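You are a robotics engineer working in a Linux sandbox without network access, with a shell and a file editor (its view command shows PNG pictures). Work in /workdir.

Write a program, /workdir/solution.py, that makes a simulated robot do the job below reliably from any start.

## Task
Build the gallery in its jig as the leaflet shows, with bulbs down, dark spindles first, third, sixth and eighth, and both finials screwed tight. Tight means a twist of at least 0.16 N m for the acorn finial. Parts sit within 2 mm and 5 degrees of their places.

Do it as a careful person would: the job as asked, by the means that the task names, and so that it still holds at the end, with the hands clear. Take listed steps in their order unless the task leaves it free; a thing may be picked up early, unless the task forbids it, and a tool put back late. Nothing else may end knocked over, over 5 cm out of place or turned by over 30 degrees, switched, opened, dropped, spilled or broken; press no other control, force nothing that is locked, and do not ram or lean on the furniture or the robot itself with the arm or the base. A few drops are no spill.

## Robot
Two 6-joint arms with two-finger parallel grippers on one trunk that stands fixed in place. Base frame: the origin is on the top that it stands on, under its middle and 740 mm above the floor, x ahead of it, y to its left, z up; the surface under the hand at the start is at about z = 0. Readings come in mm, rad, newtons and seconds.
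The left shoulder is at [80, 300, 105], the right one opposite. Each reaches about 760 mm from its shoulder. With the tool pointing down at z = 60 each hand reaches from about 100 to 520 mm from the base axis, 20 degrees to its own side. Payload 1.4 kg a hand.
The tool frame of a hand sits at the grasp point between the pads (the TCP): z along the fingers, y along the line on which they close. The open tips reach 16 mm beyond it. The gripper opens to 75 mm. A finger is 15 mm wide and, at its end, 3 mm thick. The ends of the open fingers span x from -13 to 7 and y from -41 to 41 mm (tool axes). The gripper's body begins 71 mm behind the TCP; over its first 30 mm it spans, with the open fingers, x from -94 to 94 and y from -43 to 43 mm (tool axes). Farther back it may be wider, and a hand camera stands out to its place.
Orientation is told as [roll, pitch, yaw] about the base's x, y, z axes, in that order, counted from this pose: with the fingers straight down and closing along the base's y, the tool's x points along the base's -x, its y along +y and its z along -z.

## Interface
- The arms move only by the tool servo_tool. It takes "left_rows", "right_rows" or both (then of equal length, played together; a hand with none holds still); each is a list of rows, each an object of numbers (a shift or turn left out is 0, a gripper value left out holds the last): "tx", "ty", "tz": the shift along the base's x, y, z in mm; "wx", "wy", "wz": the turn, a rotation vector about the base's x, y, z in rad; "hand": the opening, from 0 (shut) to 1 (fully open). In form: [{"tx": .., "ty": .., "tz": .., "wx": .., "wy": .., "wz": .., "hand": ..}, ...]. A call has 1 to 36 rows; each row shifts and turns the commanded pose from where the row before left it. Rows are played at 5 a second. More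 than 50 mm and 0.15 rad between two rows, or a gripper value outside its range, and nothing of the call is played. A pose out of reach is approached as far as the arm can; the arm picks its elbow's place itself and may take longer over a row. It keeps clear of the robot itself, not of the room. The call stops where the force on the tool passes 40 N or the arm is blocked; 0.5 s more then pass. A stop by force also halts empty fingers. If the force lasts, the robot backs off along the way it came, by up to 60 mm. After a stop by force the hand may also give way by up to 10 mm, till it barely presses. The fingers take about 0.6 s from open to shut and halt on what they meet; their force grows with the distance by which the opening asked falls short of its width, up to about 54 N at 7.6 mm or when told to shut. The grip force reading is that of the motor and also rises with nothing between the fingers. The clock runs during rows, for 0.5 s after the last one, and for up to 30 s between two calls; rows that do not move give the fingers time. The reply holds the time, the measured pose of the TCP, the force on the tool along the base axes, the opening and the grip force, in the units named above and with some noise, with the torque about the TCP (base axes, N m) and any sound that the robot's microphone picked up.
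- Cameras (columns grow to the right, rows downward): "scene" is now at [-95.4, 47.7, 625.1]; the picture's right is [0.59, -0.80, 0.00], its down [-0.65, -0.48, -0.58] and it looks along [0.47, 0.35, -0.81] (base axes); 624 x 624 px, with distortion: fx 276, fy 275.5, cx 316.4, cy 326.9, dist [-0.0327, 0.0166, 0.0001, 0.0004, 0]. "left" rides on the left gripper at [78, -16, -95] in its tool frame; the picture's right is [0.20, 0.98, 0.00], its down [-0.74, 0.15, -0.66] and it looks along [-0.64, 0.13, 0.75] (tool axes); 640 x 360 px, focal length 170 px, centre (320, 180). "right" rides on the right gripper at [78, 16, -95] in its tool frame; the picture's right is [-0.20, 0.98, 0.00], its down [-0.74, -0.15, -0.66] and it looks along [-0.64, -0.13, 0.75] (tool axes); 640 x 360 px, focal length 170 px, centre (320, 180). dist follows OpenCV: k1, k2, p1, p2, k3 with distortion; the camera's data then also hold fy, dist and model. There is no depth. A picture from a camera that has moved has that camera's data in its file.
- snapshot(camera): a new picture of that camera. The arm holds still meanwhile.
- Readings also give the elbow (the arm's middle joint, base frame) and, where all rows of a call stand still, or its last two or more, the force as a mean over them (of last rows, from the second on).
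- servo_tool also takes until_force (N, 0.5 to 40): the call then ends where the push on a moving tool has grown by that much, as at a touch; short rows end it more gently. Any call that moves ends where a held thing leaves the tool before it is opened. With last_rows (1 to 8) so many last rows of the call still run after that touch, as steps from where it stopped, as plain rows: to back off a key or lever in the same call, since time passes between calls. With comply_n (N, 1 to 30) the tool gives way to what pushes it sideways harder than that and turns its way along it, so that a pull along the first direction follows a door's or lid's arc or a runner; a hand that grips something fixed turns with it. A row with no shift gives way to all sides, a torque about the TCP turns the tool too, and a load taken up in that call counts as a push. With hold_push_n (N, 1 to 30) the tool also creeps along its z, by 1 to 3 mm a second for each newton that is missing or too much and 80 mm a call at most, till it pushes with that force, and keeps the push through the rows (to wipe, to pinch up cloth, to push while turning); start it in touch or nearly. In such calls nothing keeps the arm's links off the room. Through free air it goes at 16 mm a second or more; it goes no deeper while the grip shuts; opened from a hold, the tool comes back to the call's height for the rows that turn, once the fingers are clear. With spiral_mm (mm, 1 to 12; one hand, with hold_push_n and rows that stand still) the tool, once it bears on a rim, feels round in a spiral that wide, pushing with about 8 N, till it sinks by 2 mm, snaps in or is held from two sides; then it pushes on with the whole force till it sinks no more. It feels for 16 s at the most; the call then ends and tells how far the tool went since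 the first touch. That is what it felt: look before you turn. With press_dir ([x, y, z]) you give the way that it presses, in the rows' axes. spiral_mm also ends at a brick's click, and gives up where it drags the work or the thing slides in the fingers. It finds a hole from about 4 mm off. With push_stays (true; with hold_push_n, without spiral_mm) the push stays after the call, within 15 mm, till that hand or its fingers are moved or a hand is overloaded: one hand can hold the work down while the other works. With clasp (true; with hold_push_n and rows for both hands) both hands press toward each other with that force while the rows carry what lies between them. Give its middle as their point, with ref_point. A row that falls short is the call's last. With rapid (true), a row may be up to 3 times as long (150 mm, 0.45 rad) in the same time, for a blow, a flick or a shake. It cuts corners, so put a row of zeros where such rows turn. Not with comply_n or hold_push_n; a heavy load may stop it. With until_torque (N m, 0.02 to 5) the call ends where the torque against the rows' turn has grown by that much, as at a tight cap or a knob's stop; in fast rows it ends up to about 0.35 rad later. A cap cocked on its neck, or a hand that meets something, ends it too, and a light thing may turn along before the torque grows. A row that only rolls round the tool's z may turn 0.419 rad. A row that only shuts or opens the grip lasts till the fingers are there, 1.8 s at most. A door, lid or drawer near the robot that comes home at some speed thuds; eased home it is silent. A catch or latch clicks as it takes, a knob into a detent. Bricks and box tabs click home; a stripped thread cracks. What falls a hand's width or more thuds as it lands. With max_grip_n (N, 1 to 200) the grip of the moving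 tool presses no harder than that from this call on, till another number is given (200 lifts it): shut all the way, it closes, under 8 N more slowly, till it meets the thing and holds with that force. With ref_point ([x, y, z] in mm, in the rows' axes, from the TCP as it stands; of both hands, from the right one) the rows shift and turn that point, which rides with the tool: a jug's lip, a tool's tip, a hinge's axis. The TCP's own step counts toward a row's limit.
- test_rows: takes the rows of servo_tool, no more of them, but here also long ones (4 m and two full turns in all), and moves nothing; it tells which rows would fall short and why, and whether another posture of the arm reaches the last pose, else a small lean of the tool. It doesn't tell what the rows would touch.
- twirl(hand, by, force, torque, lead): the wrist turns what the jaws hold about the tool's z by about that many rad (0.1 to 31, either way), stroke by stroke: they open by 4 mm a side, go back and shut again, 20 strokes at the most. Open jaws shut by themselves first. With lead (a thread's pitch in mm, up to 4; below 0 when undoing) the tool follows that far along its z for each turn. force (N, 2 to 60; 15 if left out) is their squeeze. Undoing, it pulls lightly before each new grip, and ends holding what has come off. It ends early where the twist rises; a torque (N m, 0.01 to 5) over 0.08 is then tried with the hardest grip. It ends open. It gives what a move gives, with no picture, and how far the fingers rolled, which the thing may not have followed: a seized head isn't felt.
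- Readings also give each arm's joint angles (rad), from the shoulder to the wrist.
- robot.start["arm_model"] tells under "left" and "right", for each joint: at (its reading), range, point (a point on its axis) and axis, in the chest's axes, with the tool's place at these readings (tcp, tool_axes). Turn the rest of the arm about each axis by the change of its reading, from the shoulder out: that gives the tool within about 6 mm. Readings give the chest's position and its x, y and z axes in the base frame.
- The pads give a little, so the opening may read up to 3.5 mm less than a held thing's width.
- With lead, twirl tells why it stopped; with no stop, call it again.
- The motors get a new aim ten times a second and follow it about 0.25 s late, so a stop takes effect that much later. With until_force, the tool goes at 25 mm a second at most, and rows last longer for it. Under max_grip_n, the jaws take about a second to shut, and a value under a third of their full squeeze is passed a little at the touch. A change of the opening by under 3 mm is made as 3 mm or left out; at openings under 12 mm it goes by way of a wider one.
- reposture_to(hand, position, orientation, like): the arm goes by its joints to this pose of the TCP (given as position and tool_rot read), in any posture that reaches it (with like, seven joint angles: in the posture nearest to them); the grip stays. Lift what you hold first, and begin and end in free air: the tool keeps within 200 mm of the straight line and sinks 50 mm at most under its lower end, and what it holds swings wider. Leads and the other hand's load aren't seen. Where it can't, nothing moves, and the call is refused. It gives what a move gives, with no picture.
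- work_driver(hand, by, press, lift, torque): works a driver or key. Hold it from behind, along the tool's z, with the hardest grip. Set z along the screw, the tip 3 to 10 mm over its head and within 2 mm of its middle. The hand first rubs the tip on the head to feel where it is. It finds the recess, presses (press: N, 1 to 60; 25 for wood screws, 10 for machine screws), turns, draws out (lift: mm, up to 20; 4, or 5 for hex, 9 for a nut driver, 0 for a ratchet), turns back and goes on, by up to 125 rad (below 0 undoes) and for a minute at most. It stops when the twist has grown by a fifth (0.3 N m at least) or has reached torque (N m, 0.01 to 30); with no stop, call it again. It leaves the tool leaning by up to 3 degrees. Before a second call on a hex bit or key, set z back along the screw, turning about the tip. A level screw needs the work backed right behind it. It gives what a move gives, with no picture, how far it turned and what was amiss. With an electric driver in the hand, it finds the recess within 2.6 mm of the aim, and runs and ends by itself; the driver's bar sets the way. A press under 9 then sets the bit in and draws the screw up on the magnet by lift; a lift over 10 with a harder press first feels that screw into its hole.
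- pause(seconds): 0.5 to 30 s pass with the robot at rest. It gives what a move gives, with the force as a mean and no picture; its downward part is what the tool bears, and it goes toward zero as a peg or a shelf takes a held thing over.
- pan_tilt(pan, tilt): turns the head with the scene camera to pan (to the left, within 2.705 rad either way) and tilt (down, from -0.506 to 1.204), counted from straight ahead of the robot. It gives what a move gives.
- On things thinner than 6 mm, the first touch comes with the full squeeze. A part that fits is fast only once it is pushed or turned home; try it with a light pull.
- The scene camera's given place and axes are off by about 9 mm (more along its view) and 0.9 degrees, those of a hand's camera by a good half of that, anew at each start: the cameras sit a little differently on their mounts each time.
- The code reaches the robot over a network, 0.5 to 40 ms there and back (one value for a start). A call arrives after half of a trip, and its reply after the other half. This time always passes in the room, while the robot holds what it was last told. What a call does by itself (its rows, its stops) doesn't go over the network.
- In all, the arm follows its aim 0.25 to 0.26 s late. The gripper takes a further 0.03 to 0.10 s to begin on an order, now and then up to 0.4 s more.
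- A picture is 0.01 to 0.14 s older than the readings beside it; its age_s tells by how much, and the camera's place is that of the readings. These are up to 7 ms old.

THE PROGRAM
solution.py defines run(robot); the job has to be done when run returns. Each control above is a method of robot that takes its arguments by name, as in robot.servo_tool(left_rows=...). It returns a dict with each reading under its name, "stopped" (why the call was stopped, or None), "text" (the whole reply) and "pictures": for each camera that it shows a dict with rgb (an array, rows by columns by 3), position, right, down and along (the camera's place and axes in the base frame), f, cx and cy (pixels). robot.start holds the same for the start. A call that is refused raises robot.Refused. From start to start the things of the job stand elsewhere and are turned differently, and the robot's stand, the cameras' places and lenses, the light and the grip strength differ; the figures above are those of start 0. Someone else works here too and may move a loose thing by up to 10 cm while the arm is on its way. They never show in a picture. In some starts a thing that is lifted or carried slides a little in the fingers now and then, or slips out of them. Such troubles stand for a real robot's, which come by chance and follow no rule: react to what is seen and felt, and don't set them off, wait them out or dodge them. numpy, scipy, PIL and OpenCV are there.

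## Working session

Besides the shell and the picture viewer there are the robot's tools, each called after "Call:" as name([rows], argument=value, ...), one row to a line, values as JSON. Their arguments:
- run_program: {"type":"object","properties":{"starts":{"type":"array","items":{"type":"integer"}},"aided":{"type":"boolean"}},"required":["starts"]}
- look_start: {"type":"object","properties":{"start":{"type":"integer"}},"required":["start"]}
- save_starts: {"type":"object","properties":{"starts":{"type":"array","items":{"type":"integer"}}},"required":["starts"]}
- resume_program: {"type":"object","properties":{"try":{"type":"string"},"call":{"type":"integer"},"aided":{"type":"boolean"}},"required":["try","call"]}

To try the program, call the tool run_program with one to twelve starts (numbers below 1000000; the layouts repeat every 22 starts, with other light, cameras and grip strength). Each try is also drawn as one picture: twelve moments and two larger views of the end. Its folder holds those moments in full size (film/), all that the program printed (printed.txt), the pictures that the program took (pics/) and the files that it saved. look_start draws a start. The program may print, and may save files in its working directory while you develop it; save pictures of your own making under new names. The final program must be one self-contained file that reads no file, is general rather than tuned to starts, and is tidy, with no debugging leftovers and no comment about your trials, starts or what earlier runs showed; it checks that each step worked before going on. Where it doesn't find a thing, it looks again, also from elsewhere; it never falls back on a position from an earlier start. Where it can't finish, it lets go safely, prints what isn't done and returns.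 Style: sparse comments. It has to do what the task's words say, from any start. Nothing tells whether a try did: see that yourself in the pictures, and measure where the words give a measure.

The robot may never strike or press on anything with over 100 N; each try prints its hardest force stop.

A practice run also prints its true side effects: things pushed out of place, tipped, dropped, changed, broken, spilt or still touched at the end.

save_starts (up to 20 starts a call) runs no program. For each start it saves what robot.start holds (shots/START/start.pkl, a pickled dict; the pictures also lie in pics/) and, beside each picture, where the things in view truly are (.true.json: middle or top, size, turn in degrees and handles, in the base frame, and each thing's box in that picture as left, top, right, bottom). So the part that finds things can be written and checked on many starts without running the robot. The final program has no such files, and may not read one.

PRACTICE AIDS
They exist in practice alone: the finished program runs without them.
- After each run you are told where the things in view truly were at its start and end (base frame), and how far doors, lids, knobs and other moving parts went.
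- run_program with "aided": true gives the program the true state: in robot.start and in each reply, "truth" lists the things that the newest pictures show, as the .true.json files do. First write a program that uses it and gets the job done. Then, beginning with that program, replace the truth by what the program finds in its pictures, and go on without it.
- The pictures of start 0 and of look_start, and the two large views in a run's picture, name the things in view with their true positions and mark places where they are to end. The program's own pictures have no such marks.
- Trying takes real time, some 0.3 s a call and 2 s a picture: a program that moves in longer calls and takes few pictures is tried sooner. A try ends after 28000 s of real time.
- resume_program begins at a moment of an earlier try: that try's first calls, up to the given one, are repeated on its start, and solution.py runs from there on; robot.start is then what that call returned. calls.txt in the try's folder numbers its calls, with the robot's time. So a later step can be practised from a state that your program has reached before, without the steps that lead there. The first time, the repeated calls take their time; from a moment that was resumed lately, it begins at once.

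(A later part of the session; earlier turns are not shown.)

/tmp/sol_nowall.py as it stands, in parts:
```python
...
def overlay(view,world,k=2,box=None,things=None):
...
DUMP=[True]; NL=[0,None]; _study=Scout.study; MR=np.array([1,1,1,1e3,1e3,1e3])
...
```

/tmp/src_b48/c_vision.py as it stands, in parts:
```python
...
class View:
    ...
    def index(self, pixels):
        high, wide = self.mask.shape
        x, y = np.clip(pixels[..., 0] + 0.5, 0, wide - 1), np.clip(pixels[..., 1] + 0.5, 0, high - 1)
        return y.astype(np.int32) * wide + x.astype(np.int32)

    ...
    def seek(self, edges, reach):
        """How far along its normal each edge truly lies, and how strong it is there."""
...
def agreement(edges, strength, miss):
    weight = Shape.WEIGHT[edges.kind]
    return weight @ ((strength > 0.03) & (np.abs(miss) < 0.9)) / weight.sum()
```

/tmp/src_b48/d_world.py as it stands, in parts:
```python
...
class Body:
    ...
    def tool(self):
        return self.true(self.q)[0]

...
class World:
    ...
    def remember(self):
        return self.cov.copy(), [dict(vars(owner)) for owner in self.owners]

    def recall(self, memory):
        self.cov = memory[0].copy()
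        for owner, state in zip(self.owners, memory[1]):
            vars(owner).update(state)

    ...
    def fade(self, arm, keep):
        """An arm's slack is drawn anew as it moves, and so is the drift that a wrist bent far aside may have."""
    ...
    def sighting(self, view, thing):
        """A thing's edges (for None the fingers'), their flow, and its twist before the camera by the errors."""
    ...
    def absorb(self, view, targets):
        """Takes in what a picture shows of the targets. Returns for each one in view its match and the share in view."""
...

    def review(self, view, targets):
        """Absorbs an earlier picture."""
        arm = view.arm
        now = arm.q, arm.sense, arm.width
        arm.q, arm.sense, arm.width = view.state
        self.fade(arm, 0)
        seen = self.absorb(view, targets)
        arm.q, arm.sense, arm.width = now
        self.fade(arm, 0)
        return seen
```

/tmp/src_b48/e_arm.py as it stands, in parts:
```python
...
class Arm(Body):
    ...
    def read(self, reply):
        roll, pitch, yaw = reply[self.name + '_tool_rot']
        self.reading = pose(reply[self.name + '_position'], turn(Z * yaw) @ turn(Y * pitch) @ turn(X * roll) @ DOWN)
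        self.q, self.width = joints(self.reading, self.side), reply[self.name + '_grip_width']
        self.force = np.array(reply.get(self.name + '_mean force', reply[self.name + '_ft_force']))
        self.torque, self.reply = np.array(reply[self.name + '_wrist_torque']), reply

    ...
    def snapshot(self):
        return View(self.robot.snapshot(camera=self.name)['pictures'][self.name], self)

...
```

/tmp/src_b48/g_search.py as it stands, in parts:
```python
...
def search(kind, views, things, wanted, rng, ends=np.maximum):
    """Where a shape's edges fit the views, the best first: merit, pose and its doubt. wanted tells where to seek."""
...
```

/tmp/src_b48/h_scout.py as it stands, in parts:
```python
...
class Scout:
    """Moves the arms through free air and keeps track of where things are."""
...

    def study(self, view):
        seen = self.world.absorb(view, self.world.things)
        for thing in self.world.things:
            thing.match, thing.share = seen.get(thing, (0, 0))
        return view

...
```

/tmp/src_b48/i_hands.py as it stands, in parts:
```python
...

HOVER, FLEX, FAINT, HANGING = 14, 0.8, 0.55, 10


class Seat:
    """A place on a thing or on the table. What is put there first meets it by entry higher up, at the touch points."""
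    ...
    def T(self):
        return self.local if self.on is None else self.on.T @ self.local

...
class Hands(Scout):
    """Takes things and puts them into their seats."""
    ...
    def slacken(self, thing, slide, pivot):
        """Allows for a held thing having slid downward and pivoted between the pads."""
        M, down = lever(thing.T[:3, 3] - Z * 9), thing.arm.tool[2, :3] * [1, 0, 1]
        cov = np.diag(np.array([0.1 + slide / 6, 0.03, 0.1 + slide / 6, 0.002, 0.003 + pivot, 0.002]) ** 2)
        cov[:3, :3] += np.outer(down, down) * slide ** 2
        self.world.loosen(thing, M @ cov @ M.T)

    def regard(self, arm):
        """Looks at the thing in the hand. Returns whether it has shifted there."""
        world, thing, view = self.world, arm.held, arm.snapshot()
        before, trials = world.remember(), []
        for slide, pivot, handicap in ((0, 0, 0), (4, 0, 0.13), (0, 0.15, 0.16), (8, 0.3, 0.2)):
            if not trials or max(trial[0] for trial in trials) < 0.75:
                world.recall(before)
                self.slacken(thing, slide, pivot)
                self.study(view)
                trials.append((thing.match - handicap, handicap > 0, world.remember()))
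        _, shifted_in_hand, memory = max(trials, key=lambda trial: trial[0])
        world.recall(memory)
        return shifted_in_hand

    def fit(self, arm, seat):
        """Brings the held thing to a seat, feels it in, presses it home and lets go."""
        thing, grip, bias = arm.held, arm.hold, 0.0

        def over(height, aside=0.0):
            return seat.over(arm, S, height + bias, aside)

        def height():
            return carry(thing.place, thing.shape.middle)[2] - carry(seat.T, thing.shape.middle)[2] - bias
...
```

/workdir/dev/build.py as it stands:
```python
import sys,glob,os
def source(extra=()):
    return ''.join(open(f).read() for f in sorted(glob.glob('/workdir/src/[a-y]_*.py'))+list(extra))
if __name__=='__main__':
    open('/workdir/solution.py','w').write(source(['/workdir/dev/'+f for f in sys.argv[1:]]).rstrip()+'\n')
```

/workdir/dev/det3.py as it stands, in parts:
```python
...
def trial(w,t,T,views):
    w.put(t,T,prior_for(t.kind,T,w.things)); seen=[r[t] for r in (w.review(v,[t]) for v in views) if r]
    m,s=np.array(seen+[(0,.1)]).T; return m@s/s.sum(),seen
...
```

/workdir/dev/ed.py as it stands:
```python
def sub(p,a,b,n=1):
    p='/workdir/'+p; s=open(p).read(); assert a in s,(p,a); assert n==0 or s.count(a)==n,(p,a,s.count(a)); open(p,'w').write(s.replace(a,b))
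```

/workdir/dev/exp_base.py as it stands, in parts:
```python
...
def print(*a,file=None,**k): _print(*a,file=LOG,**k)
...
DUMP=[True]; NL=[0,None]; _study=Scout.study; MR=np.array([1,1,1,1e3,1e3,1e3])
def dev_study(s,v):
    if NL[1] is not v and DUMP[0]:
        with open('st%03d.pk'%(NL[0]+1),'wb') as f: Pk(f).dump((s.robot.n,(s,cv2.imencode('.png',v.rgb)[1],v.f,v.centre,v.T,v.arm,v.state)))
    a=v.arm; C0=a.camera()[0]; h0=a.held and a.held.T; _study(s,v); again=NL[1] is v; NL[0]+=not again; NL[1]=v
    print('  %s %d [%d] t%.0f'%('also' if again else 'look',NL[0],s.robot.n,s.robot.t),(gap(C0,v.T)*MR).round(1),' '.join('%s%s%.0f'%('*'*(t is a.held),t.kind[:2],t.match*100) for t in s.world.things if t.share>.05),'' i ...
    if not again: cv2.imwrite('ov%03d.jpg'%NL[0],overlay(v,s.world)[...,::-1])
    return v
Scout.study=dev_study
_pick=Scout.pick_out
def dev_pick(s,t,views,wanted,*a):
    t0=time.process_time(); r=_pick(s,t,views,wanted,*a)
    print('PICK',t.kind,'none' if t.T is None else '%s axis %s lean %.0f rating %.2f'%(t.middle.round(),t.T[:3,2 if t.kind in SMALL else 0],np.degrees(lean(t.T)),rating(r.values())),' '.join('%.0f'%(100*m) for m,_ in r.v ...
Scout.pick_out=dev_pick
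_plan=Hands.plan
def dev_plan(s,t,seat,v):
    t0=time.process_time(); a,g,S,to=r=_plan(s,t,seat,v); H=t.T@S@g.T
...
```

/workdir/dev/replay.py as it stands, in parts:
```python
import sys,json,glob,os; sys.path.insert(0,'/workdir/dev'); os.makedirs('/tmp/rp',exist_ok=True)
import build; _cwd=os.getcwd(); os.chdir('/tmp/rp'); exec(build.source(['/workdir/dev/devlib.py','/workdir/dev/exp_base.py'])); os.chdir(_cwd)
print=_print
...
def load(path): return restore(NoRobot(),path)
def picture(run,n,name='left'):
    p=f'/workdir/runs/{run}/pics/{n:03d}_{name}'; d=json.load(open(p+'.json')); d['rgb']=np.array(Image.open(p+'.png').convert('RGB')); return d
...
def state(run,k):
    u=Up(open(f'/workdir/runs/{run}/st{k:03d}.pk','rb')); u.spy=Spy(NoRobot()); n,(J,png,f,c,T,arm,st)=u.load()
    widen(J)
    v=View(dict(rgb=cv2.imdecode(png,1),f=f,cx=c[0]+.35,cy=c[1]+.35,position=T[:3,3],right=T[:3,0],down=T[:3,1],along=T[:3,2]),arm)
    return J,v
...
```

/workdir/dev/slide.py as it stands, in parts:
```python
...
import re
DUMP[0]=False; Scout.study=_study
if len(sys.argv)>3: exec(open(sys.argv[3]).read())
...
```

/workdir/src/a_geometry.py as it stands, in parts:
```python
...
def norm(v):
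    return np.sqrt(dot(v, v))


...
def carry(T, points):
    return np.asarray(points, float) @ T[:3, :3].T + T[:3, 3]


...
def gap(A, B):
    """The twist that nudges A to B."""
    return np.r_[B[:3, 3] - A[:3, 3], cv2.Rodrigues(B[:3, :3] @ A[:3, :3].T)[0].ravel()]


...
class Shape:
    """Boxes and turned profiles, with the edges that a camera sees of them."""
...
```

```bash
cd /workdir; cat > /tmp/e1.py <<'EOF'
exec(open('dev/ed.py').read())
s=open('src/i_hands.py').read()
a=s.index('    def regard(self, arm):'); b=s.index('    def fit(self, arm, seat):')
s=s[:a]+'''    def regard(self, arm):
        """Looks at the thing in the hand. Returns whether it has shifted there."""
        world, thing, view = self.world, arm.held, arm.snapshot()
        self.study(view, thing)
        before, was, trials = world.remember(), carry(thing.T, thing.shape.cloud), []
        for slide, pivot, handicap in SLIPS:
            world.recall(before)
            self.slacken(thing, slide, pivot)
            world.absorb(view, [thing])
            thing.match, closeness = world.judge(view, thing)
            trials.append((closeness - handicap, world.remember()))
        world.recall(max(trials, key=lambda trial: trial[0])[1])
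        return norm(carry(thing.T, thing.shape.cloud) - was).max() > 3

'''+s[b:]
s=s.replace('''HOVER, FLEX, FAINT, HANGING = 14, 0.8, 0.55, 10
''','''HOVER, FLEX, FAINT, HANGING = 14, 0.8, 0.55, 10
# How far a held thing may have slid and pivoted, and by how much better it then has to fit the picture.
SLIPS = (0, 0, 0), (4, 0, 0.01), (0, 0.05, 0.04), (5, 0.06, 0.06), (8, 0.3, 0.1)
''')
open('src/i_hands.py','w').write(s)
sub('src/h_scout.py','''    def study(self, view):
        seen = self.world.absorb(view, self.world.things)
''','''    def study(self, view, *but):
        seen = self.world.absorb(view, [thing for thing in self.world.things if thing not in but])
''')
sub('src/d_world.py','''    def review(self, view, targets):''','''    def judge(self, view, thing):
        """A thing's match as it is believed to be, and how closely its edges then lie on those of the picture."""
        edges = self.sighting(view, thing)[0]
        if len(edges) < 10:
            return 0, 0
        offset, strength = view.seek(edges, np.full(len(edges), 1.6))
        closeness = np.average((strength > 0.03) * np.exp(-offset ** 2), weights=Shape.WEIGHT[edges.kind])
        return agreement(edges, strength, offset), closeness

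    def review(self, view, targets):''')
s=open('dev/exp_base.py').read()
s=s.replace("def dev_study(s,v):","def dev_study(s,v,*but):").replace("_study(s,v); again","_study(s,v,*but); again")
s=s.replace("Scout.study=dev_study\n","""Scout.study=dev_study
_regard=Hands.regard
def dev_regard(s,a):
    t=a.held; h0=t.T; t0=time.process_time(); r=_regard(s,a)
    if Scout.study is dev_study: print('  regard %d'%NL[0],t.kind[:2],'%.0f'%(100*t.match),(gap(h0,t.T)*MR).round(1),'SHIFTED'*bool(r),'%.1fs'%(time.process_time()-t0)); cv2.imwrite('ov%03d.jpg'%NL[0],overlay(NL[1],s.world)[...,::-1])
    return r
Hands.regard=dev_regard
""")
open('dev/exp_base.py','w').write(s)
EOF
python /tmp/e1.py; cat dev/replay.py dev/brief.py; cat src/e_arm.py; grep -n "WEIGHT\|UNSEEN" src/a_geometry.py
```

```text
import sys,json,glob,os; sys.path.insert(0,'/workdir/dev'); os.makedirs('/tmp/rp',exist_ok=True)
import build; _cwd=os.getcwd(); os.chdir('/tmp/rp'); exec(build.source(['/workdir/dev/devlib.py','/workdir/dev/exp_base.py'])); os.chdir(_cwd)
print=_print
from PIL import Image
class NoRobot:
    start={}; Refused=Exception
def load(path): return restore(NoRobot(),path)
def picture(run,n,name='left'):
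    p=f'/workdir/runs/{run}/pics/{n:03d}_{name}'; d=json.load(open(p+'.json')); d['rgb']=np.array(Image.open(p+'.png').convert('RGB')); return d
def widen(J):
    w=J.world
    for a in J.arms:
        if len(a.errors)==36:
            e=a.index.stop; w.cov=np.insert(np.insert(w.cov,[e]*6,0,0),[e]*6,0,1); a.errors=np.r_[a.errors,np.zeros(6)]
            for o in w.owners:
                if o.index.start>=e: o.index=slice(o.index.start+6,o.index.stop+6)
            a.index=slice(a.index.start,e+6)
def state(run,k):
    u=Up(open(f'/workdir/runs/{run}/st{k:03d}.pk','rb')); u.spy=Spy(NoRobot()); n,(J,png,f,c,T,arm,st)=u.load()
    widen(J)
    v=View(dict(rgb=cv2.imdecode(png,1),f=f,cx=c[0]+.35,cy=c[1]+.35,position=T[:3,3],right=T[:3,0],down=T[:3,1],along=T[:3,2]),arm)
    return J,v
def mocked(J):
    exec(open('/workdir/dev/mock.py').read().split("if __name__")[0],globals()); mockify(); m=Mock(0)
    for a in J.arms: m.T[a.name]=a.sent; m.w[a.name]=a.width; a.read(m.reply())
    J.robot._r=m; globals()['save']=lambda *a:None; return m
def explain():
    global route
    _r=route
    def route(arm,room,goal,widths,load):
        r=_r(arm,room,goal,widths,load)
        if r is None:
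            for nm,q in (('start',joints(arm.sent,arm.side)),('goal',goal)):
                for lift in (0,25,30,35,40):
                    q=raised(q,arm.side,lift) if lift else q; T=arm.true(q)[0]; _,p,ax=chain(q,arm.side)
                    print(nm,q,T[:3,3],np.array([room.hand_clearance(T,arm.side,max(widths),50),room.clearance(*arm_balls(p,ax,arm.side),50),elbow_room(T,p,arm.side),room.clearance(carry(T,load[0]),0,50) if load else 0]))
            raise SystemExit
        return r
import sys,re,glob
for d in sorted(sum([glob.glob('/workdir/runs/%s*'%a) for a in sys.argv[1:]],[])):
    print('==',d.split('/')[-1]); L=open(d+'/log.txt').read().split('\n'); n=0; out=[]; looks=0; prev=''
    for l in L:
        if l.startswith('    press'): n+=1
        elif l.startswith('  look'): looks+=1
        elif l.startswith('PLAN'):
            m=re.match(r'PLAN (\w+).*lean (\d+) (\w+) tilt (\S+).*(direct|STOP)',l); out.append('\n' if m[1][:2] in('fi',) else ''); out.append(' %s%s%s t%s%s'%(m[1][:2],'~' if int(m[2])>8 else '','R' if m[3]=='right' else '',m[4],' STOP' if m[5]=='STOP' else '')); n=looks=0
        elif l.startswith('LETGO'):
            m=re.match(r'LETGO .* left (\S+) (.*) match (\S+)',l); out.append(' p%d l%d%s m%s;'%(n,looks,' LEFT '+m[1] if float(m[1])>1.2 else '',m[3][2:]))
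        elif l.startswith('   screw'): prev=(prev+' '+l.split('twist ')[1][:4])[-20:]
        elif l.startswith('CHECKPOINT finial'): out.append(' tw'+prev)
        elif l.startswith('CHECKPOINT survey'): out.append(' survey '+l.split('survey')[1])
        elif l.startswith('BIAS'): out.append(' b'+l[5:])
        elif l.startswith('STROKE'): out.append(' '+l[7:])
        elif l.startswith('INSPECT'):
            v=re.findall(r'(-?\d+\.\d) (-?\d+\.\d)',l); out.append(' INSPECT n%d max %.1f %.1f'%(len(v),max(float(a) for a,b in v),max(abs(float(b)) for a,b in v)))
        elif l.startswith(('Trying','VERIFY','   no way','   slow','UNDO','Traceback','<run')) or re.match(r'  \[\d+\]',l): out.append('\n  ! '+l.strip()[:200]+'\n')
    print(re.sub('\n+','\n',''.join(out)))
# ---------------------------------------------------------------- moving an arm

ALLOWANCE = np.array([4, 4, 4, 0.02, 0.02, 0.025])
GRAIN = np.repeat([10, 10000], 3)  # the robot's steps to a mm and to a rad


class Trouble(Exception):
    """A step did not work."""


def glide(start, goal, step):
    """Poses on the straight way from start to goal."""
    twist = gap(start, goal)
    count = int(max(norm(twist[:3]) / step, norm(twist[3:]) / min(0.146, step / 150))) + 1
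    return [nudged(start, twist * (k + 1) / count) for k in range(count)]


class Arm(Body):
    """One arm. Poses given to it are true ones; it sends the readings that lead there."""

    def __init__(self, robot, world, name):
        super().__init__(1 if name == 'left' else -1)
        self.robot, self.world, self.name, self.held, self.hold = robot, world, name, None, None
        world.enlist(self, self.prior())
        self.read(robot.start)
        self.mount = inv(self.reading) @ View(robot.start['pictures'][name]).T
        self.sent, self.allowance, self.ready = self.reading, np.zeros(6), False

    def read(self, reply):
        roll, pitch, yaw = reply[self.name + '_tool_rot']
        self.reading = pose(reply[self.name + '_position'], turn(Z * yaw) @ turn(Y * pitch) @ turn(X * roll) @ DOWN)
        self.q, self.width = joints(self.reading, self.side), reply[self.name + '_grip_width']
        self.force = np.array(reply.get(self.name + '_mean force', reply[self.name + '_ft_force']))
        self.torque, self.reply = np.array(reply[self.name + '_wrist_torque']), reply

    def hulls(self):
        return [on_finger(part, sign, self.width) for part in (FINGER_TIP, FINGER_ROOT) for sign in (-1, 1)] + [PALM]

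    def play(self, poses, width=None, **options):
        """Plays poses of the readings' frame as rows. Returns whether all of them were played."""
        poses = [T for start, goal in zip([self.sent, *poses], poses) for T in glide(start, goal, 48)]
        for first in range(0, len(poses), 36):
            rows, moved, last, sense = [], 0.0, self.sent, self.sense
            for T in poses[first:first + 36]:
                q = joints(T, self.side)
                if leeway(q) < -0.08:
                    raise Trouble('a pose is out of reach')
                if leeway(q) < 0.01:
                    q = np.clip(q, LOW + 0.01, HIGH - 0.01)
                    T = chain(q, self.side)[0]
                twist = np.round(gap(last, T) * GRAIN) / GRAIN
                rows.append(dict(zip(('tx', 'ty', 'tz', 'wx', 'wy', 'wz'), twist.tolist())))
                if width is not None:
                    rows[-1]['hand'] = float(min(width / FULL_OPEN, 1))
                step = q - joints(last, self.side)
                last, sense, moved = nudged(last, twist), np.clip(sense + step / 0.004, -1, 1), moved + np.abs(step).max()
            try:
                reply = self.robot.servo_tool(**{self.name + '_rows': rows}, **options)
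            except self.robot.Refused as refusal:
                raise Trouble(f'a move was refused ({refusal})')
            self.read(reply)
            self.sent, self.sense = last, sense
            self.world.fade(self, 0.99 * np.exp(-moved / 0.5))
            stopped = reply['stopped'] or 'out of reach' in reply['text']
            if stopped:
                self.sent = self.reading
            if self.held is not None and self.width < 4:
                thing, self.held = self.held, None
                thing.lose()
                raise Trouble(f'the {thing.kind} has slipped out of the fingers')
            if stopped:
                return False
        return True

    def go(self, T, step=15, **options):
        return self.play(glide(self.sent, chain(self.aim(T), self.side)[0], step), **options)

    def follow(self, postures, pace=1.0, **options):
        """Moves through these postures, easing in and out."""
        ends = [joints(self.sent, self.side), *postures]
        path = np.vstack([np.linspace(a, b, 12, endpoint=False) for a, b in zip(ends, postures)] + [ends[-1]])
        probe = [chain(q, self.side)[0] for q in path]
        steps = np.array([gap(a, b) for a, b in zip(probe, probe[1:])])
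        rows = np.r_[0, np.cumsum(np.maximum(norm(steps[:, :3]) / 44, norm(steps[:, 3:]) / 0.135) / pace + 1e-9)]
        k = np.arange(int(rows[-1]) + 3)
        done = np.cumsum(np.minimum(np.minimum(k + 1, len(k) - k) / 3, 1))
        return self.play([chain([np.interp(s, rows, angles) for angles in path.T], self.side)[0]
                          for s in done * rows[-1] / done[-1]], **options)

    def eased(self, T, pivot):
        """T, leaning outward about the pivot as far as the wrist needs at that height."""
        for _ in range(5):
            T = about(pivot, np.cross(outward(T, self.side), Z) * max(0, self.aim(T)[3] - HIGH[3] + 0.035)) @ T
        return T

    def steer(self, T, **options):
        """Goes to T with the allowance for the joints' friction, and learns that anew."""
        ok = self.go(nudged(T, self.allowance), **options)
        miss = gap(self.tool, T)
        self.allowance = np.clip(self.allowance + 0.6 * miss, -ALLOWANCE, ALLOWANCE)
        return miss if ok else None

    def settle(self, T):
        for _ in range(3):
            miss = self.steer(T)
            if miss is None or norm(miss[:3]) < 0.9:
                break

    def grip(self, width):
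        self.play([self.sent] * (3 if width else 5), width)

    def relax(self):
        """In free air: takes up an offset between the poses sent and those reached."""
        self.allowance = np.zeros(6)
        if (np.abs(gap(self.sent, self.reading)) > ALLOWANCE).any():
            self.sent = self.reading

    def snapshot(self):
        return View(self.robot.snapshot(camera=self.name)['pictures'][self.name], self)

    def balls(self):
        """Centres and radii of balls that cover the whole arm."""
        T, points, axes = chain(self.q, self.side)
        centres, radii = arm_balls(points, axes, self.side)
        upper, hand = np.linspace(points[1], points[2], 5), carry(T, [(0, 0, -20), (-45, 0, -90), (45, 0, -90), (-44, 0, -150)])
        return np.vstack([centres, upper, hand]), np.r_[radii, [50] * 9]


104:    RIM, HOLE, CREASE, UNSEEN = range(4)
105:    WEIGHT = np.array([1, 1, 0.35, 0], np.float32)
126:                    kind = self.CREASE if bend > 0.85 else self.UNSEEN
140:        self.count = int(np.where(self.marks[:, 12] == self.UNSEEN, 0.4, 1).sum()) + 2 * len(bands)
163:        kind[np.maximum(fa, fb) < np.where(rim, 0.08, 0.25)] = self.UNSEEN
172:                        np.where(np.abs(c) < 0.95, self.RIM, self.UNSEEN)))
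```

```bash
cd /workdir; export OMP_NUM_THREADS=1 OPENBLAS_NUM_THREADS=1; sed -i 's/^DUMP\[0\]=False; Scout.study=_study/DUMP[0]=False; Scout.study=_study/' dev/slide.py; (timeout 560 python dev/slide.py po,to 30 > /tmp/s_po.txt 2>&1 &); timeout 560 python dev/slide.py sp,fi,fo 20 > /tmp/s_sp.txt 2>&1; cat /tmp/s_po.txt /tmp/s_sp.txt
```

```text
039_start200 68 [0.95 0.92 0.   2.05 0.89 0.43 0.95 0.63 0.95 3.07 0.91 1.75 0.9 ]
036_start107 66 [2.27 0.8  0.   1.33 0.8  2.03 0.72 0.7  0.78 3.97 0.81 5.68 0.86]
045_start400 66 [0.   0.51 0.   2.5  0.36 5.   0.35 8.   0.39 6.43 0.29 8.23 0.35]
045_start403 67 [1.59 0.95 0.   0.98 0.96 0.79 0.96 1.41 0.96 2.7  0.96 0.81 0.95]
== po 30 plain: moved>3 0 shifted 0 match [0.51 0.8  0.91]
   wrong>1.5 [3 2 1 4 3] >3 [0 1 1 3 2] >3 and match>.55 [0 0 0 2 1] >3 and match>.7 [0 0 0 2 1]
037_start119 80 [2.92 1.   1.   0.37 1.   0.48 1.   0.92 1.   3.15 1.   4.74 0.91]
037_start116 75 [2.39 0.82 0.   0.05 0.82 0.12 0.82 4.89 0.85 0.27 0.86 4.73 0.84]
039_start202 75 [1.77 0.84 0.   4.9  0.79 4.67 0.76 4.77 0.78 0.51 0.84 4.2  0.81]
039_start218 80 [2.15 0.75 0.   1.72 0.78 1.97 0.78 8.47 0.04 5.65 0.8  1.63 0.78]
045_start402 79 [1.82 0.83 0.   1.79 0.81 1.76 0.84 3.16 0.83 1.91 0.84 3.97 0.83]
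036_start103 77 [0.86 0.97 0.   0.73 0.97 5.63 0.92 0.35 0.97 0.56 0.95 0.63 0.95]
039_start216 88 [3.58 0.87 1.   4.   0.89 3.99 0.89 4.02 0.89 3.95 0.89 4.03 0.89]
036_start100 81 [3.13 0.81 1.   0.09 0.81 0.19 0.81 0.27 0.81 0.14 0.81 0.6  0.81]
037_start115 75 [3.01 0.79 0.   0.08 0.79 0.11 0.82 0.12 0.79 0.45 0.79 0.14 0.79]
036_start107 74 [1.97 0.92 0.   0.42 0.96 0.65 0.96 0.89 0.96 2.29 0.91 4.65 0.96]
036_start106 110 [5.16 0.9  1.   0.06 0.9  0.11 0.9  4.05 0.79 4.14 0.77 0.09 0.89]
039_start120 96 [1.22 0.84 0.   4.03 0.9  4.08 0.89 4.04 0.9  7.84 0.   4.31 0.9 ]
045_start409 76 [1.84 0.95 0.   7.1  0.92 0.13 0.92 0.11 0.92 0.21 0.92 0.26 0.9 ]
039_start204 76 [1.43 0.97 0.   0.22 0.99 0.42 0.97 0.71 0.97 7.68 0.85 3.42 0.99]
039_start205 79 [4.23 0.92 1.   0.26 0.92 0.27 0.92 1.3  0.84 1.32 0.89 3.03 0.82]
039_start111 95 [1.31 0.88 0.   0.35 0.85 4.43 0.86 5.26 0.88 0.69 0.87 4.25 0.81]
036_start101 94 [3.21 0.96 1.   0.08 0.96 0.18 0.96 0.46 0.96 0.48 0.96 0.42 0.96]
037_start110 81 [ 7.27  0.79  1.    0.24  0.75  0.56  0.83  0.88  0.83 10.5   0.86 10.4   0.76]
045_start403 91 [6.04 0.85 1.   0.1  0.88 0.16 0.85 2.41 0.76 2.3  0.79 0.22 0.88]
037_start114 105 [2.86 0.81 1.   3.25 0.83 3.26 0.83 3.36 0.83 2.85 0.83 0.08 0.79]
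036_start104 84 [4.41 1.   1.   0.57 1.   1.06 1.   1.37 1.   8.12 1.   4.35 1.  ]
049_start499 96 [2.59 0.84 0.   5.4  0.84 5.25 0.84 5.34 0.84 5.72 0.9  1.02 0.83]
045_start408 81 [2.54 0.94 0.   0.04 0.97 0.09 0.94 0.28 0.94 3.41 0.93 0.52 0.95]
== to 30 plain: moved>3 9 shifted 10 match [0.75 0.79 0.88]
   wrong>1.5 [ 8  9 11 14 14] >3 [ 6  7 10 10 12] >3 and match>.55 [ 6  7  9  9 12] >3 and match>.7 [ 6  7  9  9 12]
045_start409 36 [0.91 0.87 0.   1.91 0.87 0.34 0.87 0.54 0.87 3.63 0.85 0.13 0.86]
045_start403 31 [1.05 0.7  0.   2.69 0.71 3.11 0.7  2.93 0.75 2.58 0.81 3.11 0.77]
037_start112 22 [0.36 0.91 0.   0.08 0.91 0.15 0.92 0.16 0.91 4.27 0.88 0.04 0.94]
037_start119 42 [0.48 0.88 0.   1.98 0.9  3.31 0.94 1.17 0.9  0.96 0.9  0.25 0.88]
== sp 20 plain: moved>3 0 shifted 0 match [0.7  0.81 0.89]
   wrong>1.5 [6 2 1 3 1] >3 [0 2 0 2 1] >3 and match>.55 [0 2 0 2 1] >3 and match>.7 [0 1 0 2 1]
039_start218 104 [0.59 0.33 0.   2.43 0.24 2.88 0.62 2.37 0.22 5.22 0.41 5.45 0.34]
036_start103 82 [4.   0.98 1.   0.65 0.98 0.46 1.   0.07 0.98 0.4  0.98 0.26 0.98]
037_start117 112 [4.32 1.   1.   0.02 1.   0.03 1.   0.06 1.   0.22 1.   0.38 1.  ]
036_start102 147 [3.25 1.   1.   0.05 1.   0.82 1.   0.15 1.   0.82 1.   0.28 1.  ]
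== fi 20 plain: moved>3 3 shifted 3 match [0.33 0.8  0.98]
   wrong>1.5 [1 1 1 1 1] >3 [0 0 0 1 1] >3 and match>.55 [0 0 0 0 0] >3 and match>.7 [0 0 0 0 0]
037_start121 16 [1.1  0.86 0.   2.15 0.84 1.59 0.85 0.57 0.84 2.67 0.82 1.99 0.86]
== fo 20 plain: moved>3 0 shifted 0 match [0.86 0.9  0.93]
   wrong>1.5 [1 2 0 1 2] >3 [0 0 0 0 0] >3 and match>.55 [0 0 0 0 0] >3 and match>.7 [0 0 0 0 0]
```

```bash
cd /workdir; export OMP_NUM_THREADS=1 OPENBLAS_NUM_THREADS=1; python - <<'EOF'
import json
H=json.load(open('/tmp/held.json')); print(len(H)); print([h for h in H if h[1][0][1]=='to'][:3]); print([h for h in H if h[1][0][1]=='po'][:3])
EOF
ls /tmp/sl_*; grep -n "PLAN top" -A32 runs/037_start110/log.txt | cut -c1-220; sed -n 196,250p src/a_geometry.py
```

```text
993
[['030_start44', [[75, 'to', 92], [76, 'to', 95]], 'LETGO top rail left -1.7 [2.03 0.7  0.  ] match 0.94'], ['030_start44', [[80, 'to', 90], [81, 'to', 85]], 'LETGO top rail left -0.3 [1.83 0.46 0.  ] match 0.86'], ['030_start45', [[87, 'to', 91], [88, 'to', 94]], 'LETGO top rail left -1.6 [0.69 2.07 0.  ] match 0.83']]
[['030_start44', [[61, 'po', 80], [62, 'po', 82], [63, 'po', 73]], 'LETGO post left -1.0 [0.41 0.14 0.01] match 0.88'], ['030_start44', [[67, 'po', 67], [68, 'po', 69]], 'LETGO post left -1.0 [0.42 0.78 0.03] match 0.88'], ['030_start45', [[63, 'po', 81], [64, 'po', 78], [65, 'po', 87]], 'LETGO post left -0.6 [0.63 0.26 0.01] match 0.90']]
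/tmp/sl_eval.py
/tmp/sl_eval2.py
/tmp/sl_po.pk
/tmp/sl_sp.pk
206:PLAN top rail [297. 617.  17.] lean 0 left tilt 10 cost 0.0 z [ 0.17  0.02 -0.98] yz -0.00 direct 0.1s
207-  look 74 [391] t570 [ 0.3 -0.4  0.2 -0.6 -0.2 -0.9] ji67 to83 fi98 le83 bo96 
208-  look 75 [394] t572 [-0.7  0.1  0.  -0.6  0.7  2.7] ji59 to80 fi89 le90 bo100 
209-  look 76 [404] t586 [-0.1  0.2 -0.3  1.1  1.6  0.4] ji100 *to87 le68 bo100 [-0.2 -0.5 -0.4 -5.   9.9  2.6]
210-  look 77 [406] t587 [ 0.3  0.1  0.1 -0.7 -0.8  1.2] ji100 *to92 le67 bo100 [-0.1 -0.1 -0.2 -2.4  2.4  0.7]
211-    press [413] to z 147.1 miss [ 0.1 -0.5  0.5  5.4  5.7 -5.4] F [1. 2. 1.] w 29.5
212-    press [414] to z 144.6 miss [-0.3  0.5 -0.9  7.3 -0.7 -2.7] F [ 3. -0.  1.] w 29.5
213-    press [415] to z 138.9 miss [-0.2  0.3  1.4 -0.   0.9 -4.8] F [-0.  1.  0.] w 29.5
214-    press [416] to z 136.4 miss [-0.3  0.6  1.   3.7 -1.  -5.8] F [1. 1. 1.] w 29.5
215-    press [417] to z 132.6 miss [-0.3  1.1  0.3  3.9 -0.2 -0.8] F [ 3. -0.  2.] w 29.5
216-    press [418] to z 130.1 miss [0.2 1.3 0.5 9.  1.7 0.8] F [ 0.  2. -1.] w 29.5
217-    press [419] to z 125.8 miss [ 0.4  0.3 -0.2  2.2  9.7 -2.1] F [0. 1. 0.] w 29.5
218-    press [420] to z 121.6 miss [-0.   0.4  2.7  4.   2.7 -0.8] F [ 1.  1. 12.] w 29.5
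219-    press [421] to z 126.9 miss [ 0.7  0.1  0.2  5.1  0.3 -2.3] F [-2.  0. -2.] w 29.5
220-    press [422] to z 124.4 miss [ 0.2  0.8  1.4 11.1 -0.1 -0.7] F [ 3. -1.  1.] w 29.5
221-  look 78 [425] t604 [0.  0.3 0.1 0.2 0.  2.5] ji94 fo79 to79 le70 bo100 
222-VERIFY top rail True 0.79
223-LETGO top rail left 0.4 [0.23 2.6  0.  ] match 0.79
224:PLAN top rail [232. 329. 116.] lean 0 left tilt 0 cost 0.0 z [-0. -0. -1.] yz 0.00 direct 0.2s
225-  look 79 [429] t608 [ 0.1  0.1 -0.4  0.9  1.2 -0.8] ji93 fo84 to80 le77 bo100 
226-  look 80 [431] t610 [-0.   0.1  0.2 -0.1 -0.2  0.5] ji90 fo90 to82 le76 bo100 
227-  look 81 [440] t619 [ 0.1  0.3 -0.3  1.2  1.5  1.3] ji100 *to75 le74 bo100 [ 0.  -0.7  0.2 -5.9  7.1  2.5]
228-  look 82 [442] t620 [-0.  -0.  -0.   0.2 -0.3 -1. ] ji100 *to63 le77 bo100 [ 0.  -0.2 -0.  -1.6  4.2  1. ]
229-  also 82 [442] t620 [-0.  -0.  -0.   0.2 -0.4 -1. ] ji98 *to80 le77 bo100 [ 0.  -0.1  7.4 -1.  -1.1 -3. ]
230-  also 82 [442] t620 [-0.  -0.  -0.   0.2 -0.4 -1.1] ji100 *to65 le77 bo100 [ 0.  -0.  -0.   0.1  0.   0. ]
231-  also 82 [442] t620 [ 0.  -0.  -0.   0.2 -0.4 -1. ] ji98 *to78 le77 bo100 [ 0.5 -0.   3.4 -2.6 52.5 -1.2]
232-    press [449] to z 155.6 miss [-1.5  0.6  0.5  1.8  8.1  4.3] F [ 2. -0.  1.] w 29.5
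233-    press [450] to z 153.1 miss [-2.3 -1.1  0.7 -3.5 10.1 -2.1] F [1. 2. 2.] w 29.5
234-    press [451] to z 148.7 miss [-0.4 -0.7  3.8  2.1 -8.9 -6.8] F [ 0.  2. 16.] w 29.5
235-    press [452] to z 155.5 miss [ 1.3 -0.4  0.1  2.6 -0.5 -3. ] F [-2.  0. -4.] w 29.5
236-  look 83 [453] t630 [ 0.2  0.2 -0.   0.5 -0.2  1.2] ji98 *to96 le73 bo100 [ 0.  -0.  -0.3 -0.2 -0.6  0.9]
237-    press [454] to z 150.5 miss [ 1.3 -0.1  1.1  7.6  0.9 -2.9] F [1. 3. 7.] w 29.5
238-    press [455] to z 146.6 miss [ 1.2  0.5  0.9  9.4  0.8 -3.1] F [ 1. -1.  1.] w 29.5
239-    press [456] to z 144.1 miss [ 1.   0.3  0.   7.9  2.7 -0.7] F [1. 0. 1.] w 29.5
240-    press [457] to z 139.1 miss [ 0.3  2.7  0.8  3.9 -0.1  4.5] F [ 2. -1.  1.] w 29.5
241-    press [458] to z 136.6 miss [ 0.6  2.1  0.1  8.  -1.6  2.3] F [2. 3. 2.] w 29.5
242-    press [459] to z 131.6 miss [0.7 1.4 0.2 8.  1.7 0.2] F [ 2.  1. -0.] w 29.5
243-    press [460] to z 134.3 miss [ 1.   0.7 -1.2  9.1  1.3 -2.8] F [-2. -0. -4.] w 29.5
244-  look 84 [463] t639 [ 0.1  0.1 -0.1  0.5 -0.1  0.7] ji96 fo96 to93 le77 bo100 
245-LETGO top rail left -0.4 [0.24 2.   0.  ] match 0.93
246-CHECKPOINT top rail call 463 t 639
247-PLAN finial [348. 768.  25.] lean 1 left tilt 30 cost 0.4 z [ 0.21  0.47 -0.86] yz -0.00 direct 0.1s
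248-  look 85 [467] t645 [-0.4  0.5 -0.8 -0.6  1.   2.4] fi96 fi87 bo100 
249-  look 86 [470] t647 [ 1.2 -0.5  0.3  1.1 -1.2 -2.2] fi96 fi94 bo94 
250-  look 87 [477] t656 [ 0.5  0.2  0.1 -0.5 -0.5  2. ] ji91 fo63 to67 po72 *fi100 sp79 sp81 le94 bo100 [-0.4 -0.2 -0.2 -2.4  2.8  1.4]
251-    press [479] to z 148.2 miss [ 0.2 -1.1  2.3 -3.6  0.7 -1. ] F [ 1. -1.  8.] w 26.1
252-  look 88 [482] t660 [ 0.1 -0.   0.1 -0.7  0.4  1.8] ji86 to56 po69 *fi100 sp76 sp81 le94 bo100 [ 0.   0.  -0.1 -0.4  0.6  0.2]
253-    press [485] to z 148.1 miss [-2.4 -0.6 -1.  -0.6  4.2 -5.9] F [1. 2. 3.] w 26.1
254-    press [486] to z 145.0 miss [-2.5 -0.5  1.3  2.7  0.7 -6.1] F [-1. -2.  9.] w 26.1
255-    press [487] to z 148.8 miss [-2.1 -0.5 -1.5  1.   2.5 -6.4] F [-2. -2. -3.] w 26.1
256-BIAS -0.7
        return hidden


JIG_TOP, BOARD_TOP, RACK_TOP = 26.0, 9.0, 21.0
FOOT_HIGH, TOP_HIGH, POST_HIGH, ROD_HIGH, TENON = 20.0, 16.0, 60.0, 106.0, 9.0
HOLES = (np.arange(8) - 3.5) * 28
RODS = (-127.0, 127.0)
RACK_HOLES = list(product((-100, -45, 10, 65), (0, 75)))


def slab(x, y, lo, hi):
    return (-x, -y, lo), (x, y, hi)


def jig_shape():
    top, inner, outer, tip, end, back = 34.5, 18.4, 31.3, 109.5, 145.5, 158.5
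    blocks, lines = [], []
    for s, t in product((-1, 1), (-1, 1)):
        for a, b in (((tip, inner), (back, outer)), ((end, 0), (back, inner))):
            blocks.append(np.sort([(s * a[0], t * a[1], JIG_TOP), (s * b[0], t * b[1], top)], axis=0))
        path = np.array([(end, 0), (end, inner), (tip, inner), (tip, outer), (back, outer), (back, 0)]) * [s, t]
        for a, b, n in zip(path, path[1:], (-s * X, -t * Y, -s * X, t * Y, s * X)):
            lines += [((*a, top), (*b, top), n, Z), ((*a, JIG_TOP), (*b, JIG_TOP), n, -Z)]
    return Shape(boxes=[slab(back, 100, 0, JIG_TOP)], blocks=blocks, lines=lines)


def leaflet_shape():
    corners = np.array([(-210, -96, 2), (210, -96, 2), (210, 42, 264), (-210, 42, 264)], float)
    face = unit(np.cross(X, corners[2] - corners[1]))
    lines = [(a, b, face, 0.1 * unit(np.cross(b - a, face)) - face) for a, b in zip(corners, np.roll(corners, -1, 0))]
    return Shape(lines=lines, bulk=[((-212, 23 * k - 98, 0), (212, 96, 44 * k + 46)) for k in range(6)], step=9)


BOARD = slab(164.7, 144.7, 0, BOARD_TOP)
ROD = [(0, 20), (2.7, 20), (2.7, 105.5), (0, 105.5)]
SPINDLE = [(0, 0), (3.9, 0), (3.9, 9), (7.3, 9.01), (7.3, 13.8), (4.4, 17.8), (8.1, 23.6), (8.1, 31.6), (6.4, 42),
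           (4.7, 49), (6.2, 54.5), (6.9, 58.7), (6.9, 68.9), (3.9, 68.91), (3.9, 77.3), (0, 77.3)]
POST = [(0, 0), (11.8, 0), (11.8, 13.5), (10.6, 18.7), (9.45, 22.2), (10.1, 29.95), (9.45, 37.7), (10.6, 41.2), (11.8, 46.4),
        (11.8, 59.9), (0, 59.9)]
FINIAL = [(0, 0), (12, 0), (13.7, 1.8), (13.7, 13.6), (10.8, 15.3), (11.3, 19), (9.7, 24), (6, 28.3), (0, 31.7)]
SHAPES = {
    'jig': jig_shape(),
    'leaflet': leaflet_shape(),
    'board': Shape(boxes=[BOARD], step=9),
    'stand': Shape(boxes=[BOARD] + [((-124.6, y - 16, BOARD_TOP), (90, y + 16, RACK_TOP)) for y in (0, 75)], step=8),
    'foot rail': Shape(boxes=[slab(144.9, 17.6, 0, 19.7)], lathes=[(x, 0, ROD) for x in RODS],
                       holes=[(x, 0, FOOT_HIGH, 4.1, 1) for x in HOLES], drums=[(x, 0, 3, 20, ROD_HIGH) for x in RODS]),
    'top rail': Shape(boxes=[slab(144.7, 14.4, 0, 15.7)], holes=[(x, 0, TOP_HIGH, 3, 1) for x in RODS]),
    'spindle': Shape(lathes=[(0, 0, SPINDLE)], drums=[(0, 0, 4.2, 0, 78), (0, 0, 7.3, 9, 69), (0, 0, 8.5, 22, 38)]),
    'post': Shape(lathes=[(0, 0, POST)], holes=[(0, 0, POST_HIGH, 3, 1), (0, 0, 0, 3, -1)], drums=[(0, 0, 12, 0, 60)]),
    'finial': Shape(lathes=[(0, 0, FINIAL)], holes=[(0, 0, 0, 3, -1)],
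                    drums=[(0, 0, 14, 0, 15), (0, 0, 11.5, 15, 24), (0, 0, 7, 24, 32)]),
}
```

```bash
cd /workdir; export OMP_NUM_THREADS=1 OPENBLAS_NUM_THREADS=1; time python /tmp/sl_eval2.py
```

```text
   fi 70 h>.7 [ 8 28  9  4 33 51 56] h>1.5 [ 1  0  2  0  3  3 32] h>3 [0 0 0 0 0 0 0] v>2.5 [0 0 1 0 4 0 0]
   fo 42 h>.7 [ 1  2 24 20 25  1  2] h>1.5 [0 0 3 9 1 0 0] h>3 [0 0 0 0 0 0 0] v>2.5 [ 0  0 18 17 19  0  0]
   po 60 h>.7 [ 2 36 18  9 31 45 16] h>1.5 [ 1  0  8  2 23 31  9] h>3 [ 0  0  0  0 17  9  9] v>2.5 [ 0  2  9  4 17  0  1]
   sp 70 h>.7 [ 3 62 47 15 54 55  6] h>1.5 [ 1  3 42 12 44 52  3] h>3 [ 0  0  1  5 29 26  2] v>2.5 [ 0  1 40 11 35  1  0]
   to 44 h>.7 [ 7  9 15  8 20 12 17] h>1.5 [2 3 4 0 5 4 6] h>3 [0 0 0 0 0 0 0] v>2.5 [ 7 25 18 16 25 11 27]
old 195.31756606670697
0 (np.float64(89.69550464114494), (0.02, 9, 0.08, 9, 0.14))
1 (np.float64(69.9764280598403), (0.01, 9, 0.08, 9, 0.14))
2 (np.float64(53.060869459915835), (0.01, 0.04, 9, 0.06, 0.1))
   fi 70 h>.7 [ 1 15  4  4 10 18 25] h>1.5 [0 0 0 0 1 0 4] h>3 [0 0 0 0 0 0 0] v>2.5 [0 0 0 0 0 0 0]
   fo 42 h>.7 [0 1 2 1 3 1 1] h>1.5 [0 0 1 0 1 0 0] h>3 [0 0 0 0 0 0 0] v>2.5 [0 0 1 0 2 0 0]
   po 60 h>.7 [ 0 25  9  8 20 13  8] h>1.5 [ 0  0  2  0 10  6  3] h>3 [0 0 1 0 3 3 2] v>2.5 [0 0 4 3 5 0 0]
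   sp 70 h>.7 [ 0 32 10  8 25 20 10] h>1.5 [ 0  2  6  4 14 13  5] h>3 [0 0 0 0 5 6 2] v>2.5 [ 0  0  5  3 10  3  2]
   to 44 h>.7 [ 1  4  6  6 11  8 16] h>1.5 [0 0 1 0 3 2 4] h>3 [0 0 0 0 1 0 0] v>2.5 [ 1  9 10 13 20  8 22]
3 (np.float64(90.52106957465756), (0.01, 9, 0.08, 9, 0.1))
4 (np.float64(68.95866697972374), (0.01, 0.04, 9, 0.06, 0.14))
   fi 70 h>.7 [ 2 14  4  4 12 20 27] h>1.5 [0 0 0 0 0 0 7] h>3 [0 0 0 0 0 0 0] v>2.5 [0 0 0 0 0 0 0]
   fo 42 h>.7 [0 1 2 1 4 1 1] h>1.5 [0 0 1 0 1 0 0] h>3 [0 0 0 0 0 0 0] v>2.5 [0 0 2 0 3 0 0]
   po 60 h>.7 [ 0 22 11  8 22 12  8] h>1.5 [ 0  0  5  0 14  6  4] h>3 [0 0 1 0 5 3 3] v>2.5 [0 0 6 3 9 0 0]
   sp 70 h>.7 [ 1 27 10  8 27 19 10] h>1.5 [ 1  2  5  4 15 14  6] h>3 [1 0 0 0 6 5 2] v>2.5 [ 1  0  5  3 10  3  2]
   to 44 h>.7 [ 0  4  6  6 11 10 16] h>1.5 [0 0 1 0 3 3 4] h>3 [0 0 0 0 1 0 0] v>2.5 [ 0 12  9 14 20  8 27]
5 (np.float64(57.122880370212094), (0, 0.02, 9, 0.04, 0.14))
   fi 70 h>.7 [ 2  7  4  4 12 19 27] h>1.5 [0 0 0 0 0 0 4] h>3 [0 0 0 0 0 0 0] v>2.5 [0 0 0 0 0 0 0]
   fo 42 h>.7 [0 1 2 1 2 1 1] h>1.5 [0 0 1 0 1 0 0] h>3 [0 0 0 0 0 0 0] v>2.5 [0 0 1 0 1 0 0]
   po 60 h>.7 [ 1 20  8  8 21  8  8] h>1.5 [ 0  1  2  0 10  3  3] h>3 [0 0 1 0 3 2 2] v>2.5 [0 0 3 3 5 0 0]
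   sp 70 h>.7 [ 0 18  7  8 26 15  9] h>1.5 [ 0  1  4  4 15  9  4] h>3 [0 0 1 0 5 4 2] v>2.5 [ 0  0  4  3 10  3  1]
   to 44 h>.7 [ 1  4  7  6 10 10 16] h>1.5 [0 0 1 0 2 2 4] h>3 [0 0 0 0 1 0 0] v>2.5 [ 2 11 11 15 21 10 25]
6 (np.float64(75.36869268032592), (0, 9, 0.04, 0.02, 0.14))
real	0m1.396s
user	0m1.327s
sys	0m0.048s
```

```bash
cd /workdir; export OMP_NUM_THREADS=1 OPENBLAS_NUM_THREADS=1; cat > dev/slide3.py <<'EOF'
exec(open('/workdir/dev/replay.py').read())
import re
DUMP[0]=False; Scout.study=_study
H=json.load(open('/tmp/held.json')); kinds=sys.argv[1].split(','); N=int(sys.argv[2])
def old(self,arm):
    world, thing, view = self.world, arm.held, arm.snapshot()
    before, trials = world.remember(), []
    for slide, pivot, handicap in ((0, 0, 0), (4, 0, 0.13), (0, 0.15, 0.16), (8, 0.3, 0.2)):
        if not trials or max(trial[0] for trial in trials) < 0.75:
            world.recall(before); self.slacken(thing, slide, pivot); self.study(view)
            trials.append((thing.match - handicap, handicap > 0, world.remember()))
    world.recall(max(trials, key=lambda trial: trial[0])[2])
for kind in kinds:
    cases=[(r,s,l) for r,s,l in H if s[0][1]==kind and len(s)==2 and r[:3] in('036','037','039','045','049') and l and 'left' in l]
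    rng=np.random.default_rng(1); cases=[cases[i] for i in rng.permutation(len(cases))[:N]]; out=[]
    for run,s,l in cases:
        left=float(re.search(r'left (\S+)',l)[1])
        J,v=state(run,s[0][0]); J2,v2=state(run,s[1][0]); a=v.arm; v2.arm=a; w=J.world; t=a.held
        if norm(gap(J2.active.reading,a.reading)[:3])>30: continue
        mem=w.remember(); z=[]; T0=t.T.copy()
        for f in (old,Hands.regard):
            w.recall(mem)
            for u in (v,v2):
                a.q,a.sense,a.width=u.state; w.fade(a,.95); a.snapshot=lambda:u; f(J,a); del a.snapshot
            z.append(np.r_[carry(a.tool@t.T,t.shape.middle)-carry(a.tool@T0,t.shape.middle),gap(T0,t.T)[4]*1e3])
        out.append((left,*z[0],*z[1]))
        if norm((z[0]-z[1])[:3])>1.2: print(run,s[0][0],'left',left,'old',z[0].round(1),'new',z[1].round(1),flush=True)
    o=np.array(out); typ=np.median(o[:,0]); eo=o[:,0]-typ; en=eo+o[:,7]-o[:,3]
    print('==',kind,len(o),'typ',typ,'old |e| pct',np.percentile(abs(eo),[50,90,100]).round(1),'new',np.percentile(abs(en),[50,90,100]).round(1),'mean dz',(o[:,7]-o[:,3]).mean().round(2),flush=True)
EOF
(timeout 560 python dev/slide3.py to,po 45 > /tmp/s_po.txt 2>&1 &); timeout 560 python dev/slide3.py sp,fi,fo 40 > /tmp/s_sp.txt 2>&1; sleep 5; cat /tmp/s_po.txt /tmp/s_sp.txt
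```

```text
036_start106 110 left -0.2 old [ 0.8 -0.3 -1.3  5.2] new [  0.7   0.1  -3.6 -10.9]
036_start101 94 left -1.3 old [ 0.8  0.1 -0.5 -9.1] new [  0.5   0.4  -1.6 -17. ]
037_start112 79 left -0.9 old [-0.1 -0.7 -0.5 -9.3] new [ 0.6 -0.9 -1.5 -8.9]
045_start401 114 left -0.2 old [0.7 0.1 0.4 4. ] new [  0.8   0.1  -2.  -15.3]
036_start104 84 left -0.2 old [ 0.7  0.1  0.3 22.6] new [ 0.7 -0.  -4.2  0.8]
039_start120 96 left -0.9 old [ 0.3  0.  -0.1 -1.6] new [ 0.8  0.2  1.7 14.2]
037_start119 80 left -1.2 old [ 0.9 -0.  -0.6 -3.2] new [ 0.7  0.1 -2.2  5.8]
== to 38 typ -0.95 old |e| pct [0.4 1.  1.6] new [0.6 1.7 3.7] mean dz -0.45
037_start116 61 left -0.4 old [-0.1 -0.1 -1.1 -1.9] new [ 0.3  0.8 -1.9 10.7]
036_start107 66 left -0.3 old [ 0.2 -0.7  0.6 11.7] new [-0.6  1.1  2.1  9.6]
== po 39 typ -0.9 old |e| pct [0.4 0.8 1. ] new [0.3 0.9 2.1] mean dz -0.01
039_start205 21 left -0.9 old [0.4 1.  0.3 1.1] new [  0.2   1.9  -1.5 -28.4]
039_start205 36 left -0.5 old [ 0.1  0.4 -0.1 -5.3] new [-0.1 -0.2  2.2  1.9]
036_start103 24 left -0.4 old [0.2 0.3 0.2 2.2] new [  0.    1.6  -2.2 -18.3]
045_start403 31 left -1.1 old [ 0.   0.5  0.  -1.9] new [ -0.2   1.8  -3.9 -28.4]
036_start102 57 left 0.3 old [ 1.2 -0.   1.6  2.8] new [-0.1 -0.2  2.7 -7.8]
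== sp 40 typ -0.8 old |e| pct [0.3 0.8 1.7] new [0.4 1.9 4.3] mean dz -0.11
== fi 40 typ -0.6499999999999999 old |e| pct [0.4 1.  1.2] new [0.4 1.  1.3] mean dz 0.06
== fo 20 typ 0.35 old |e| pct [0.1 0.4 1.5] new [0.2 0.5 1.5] mean dz 0.05
```

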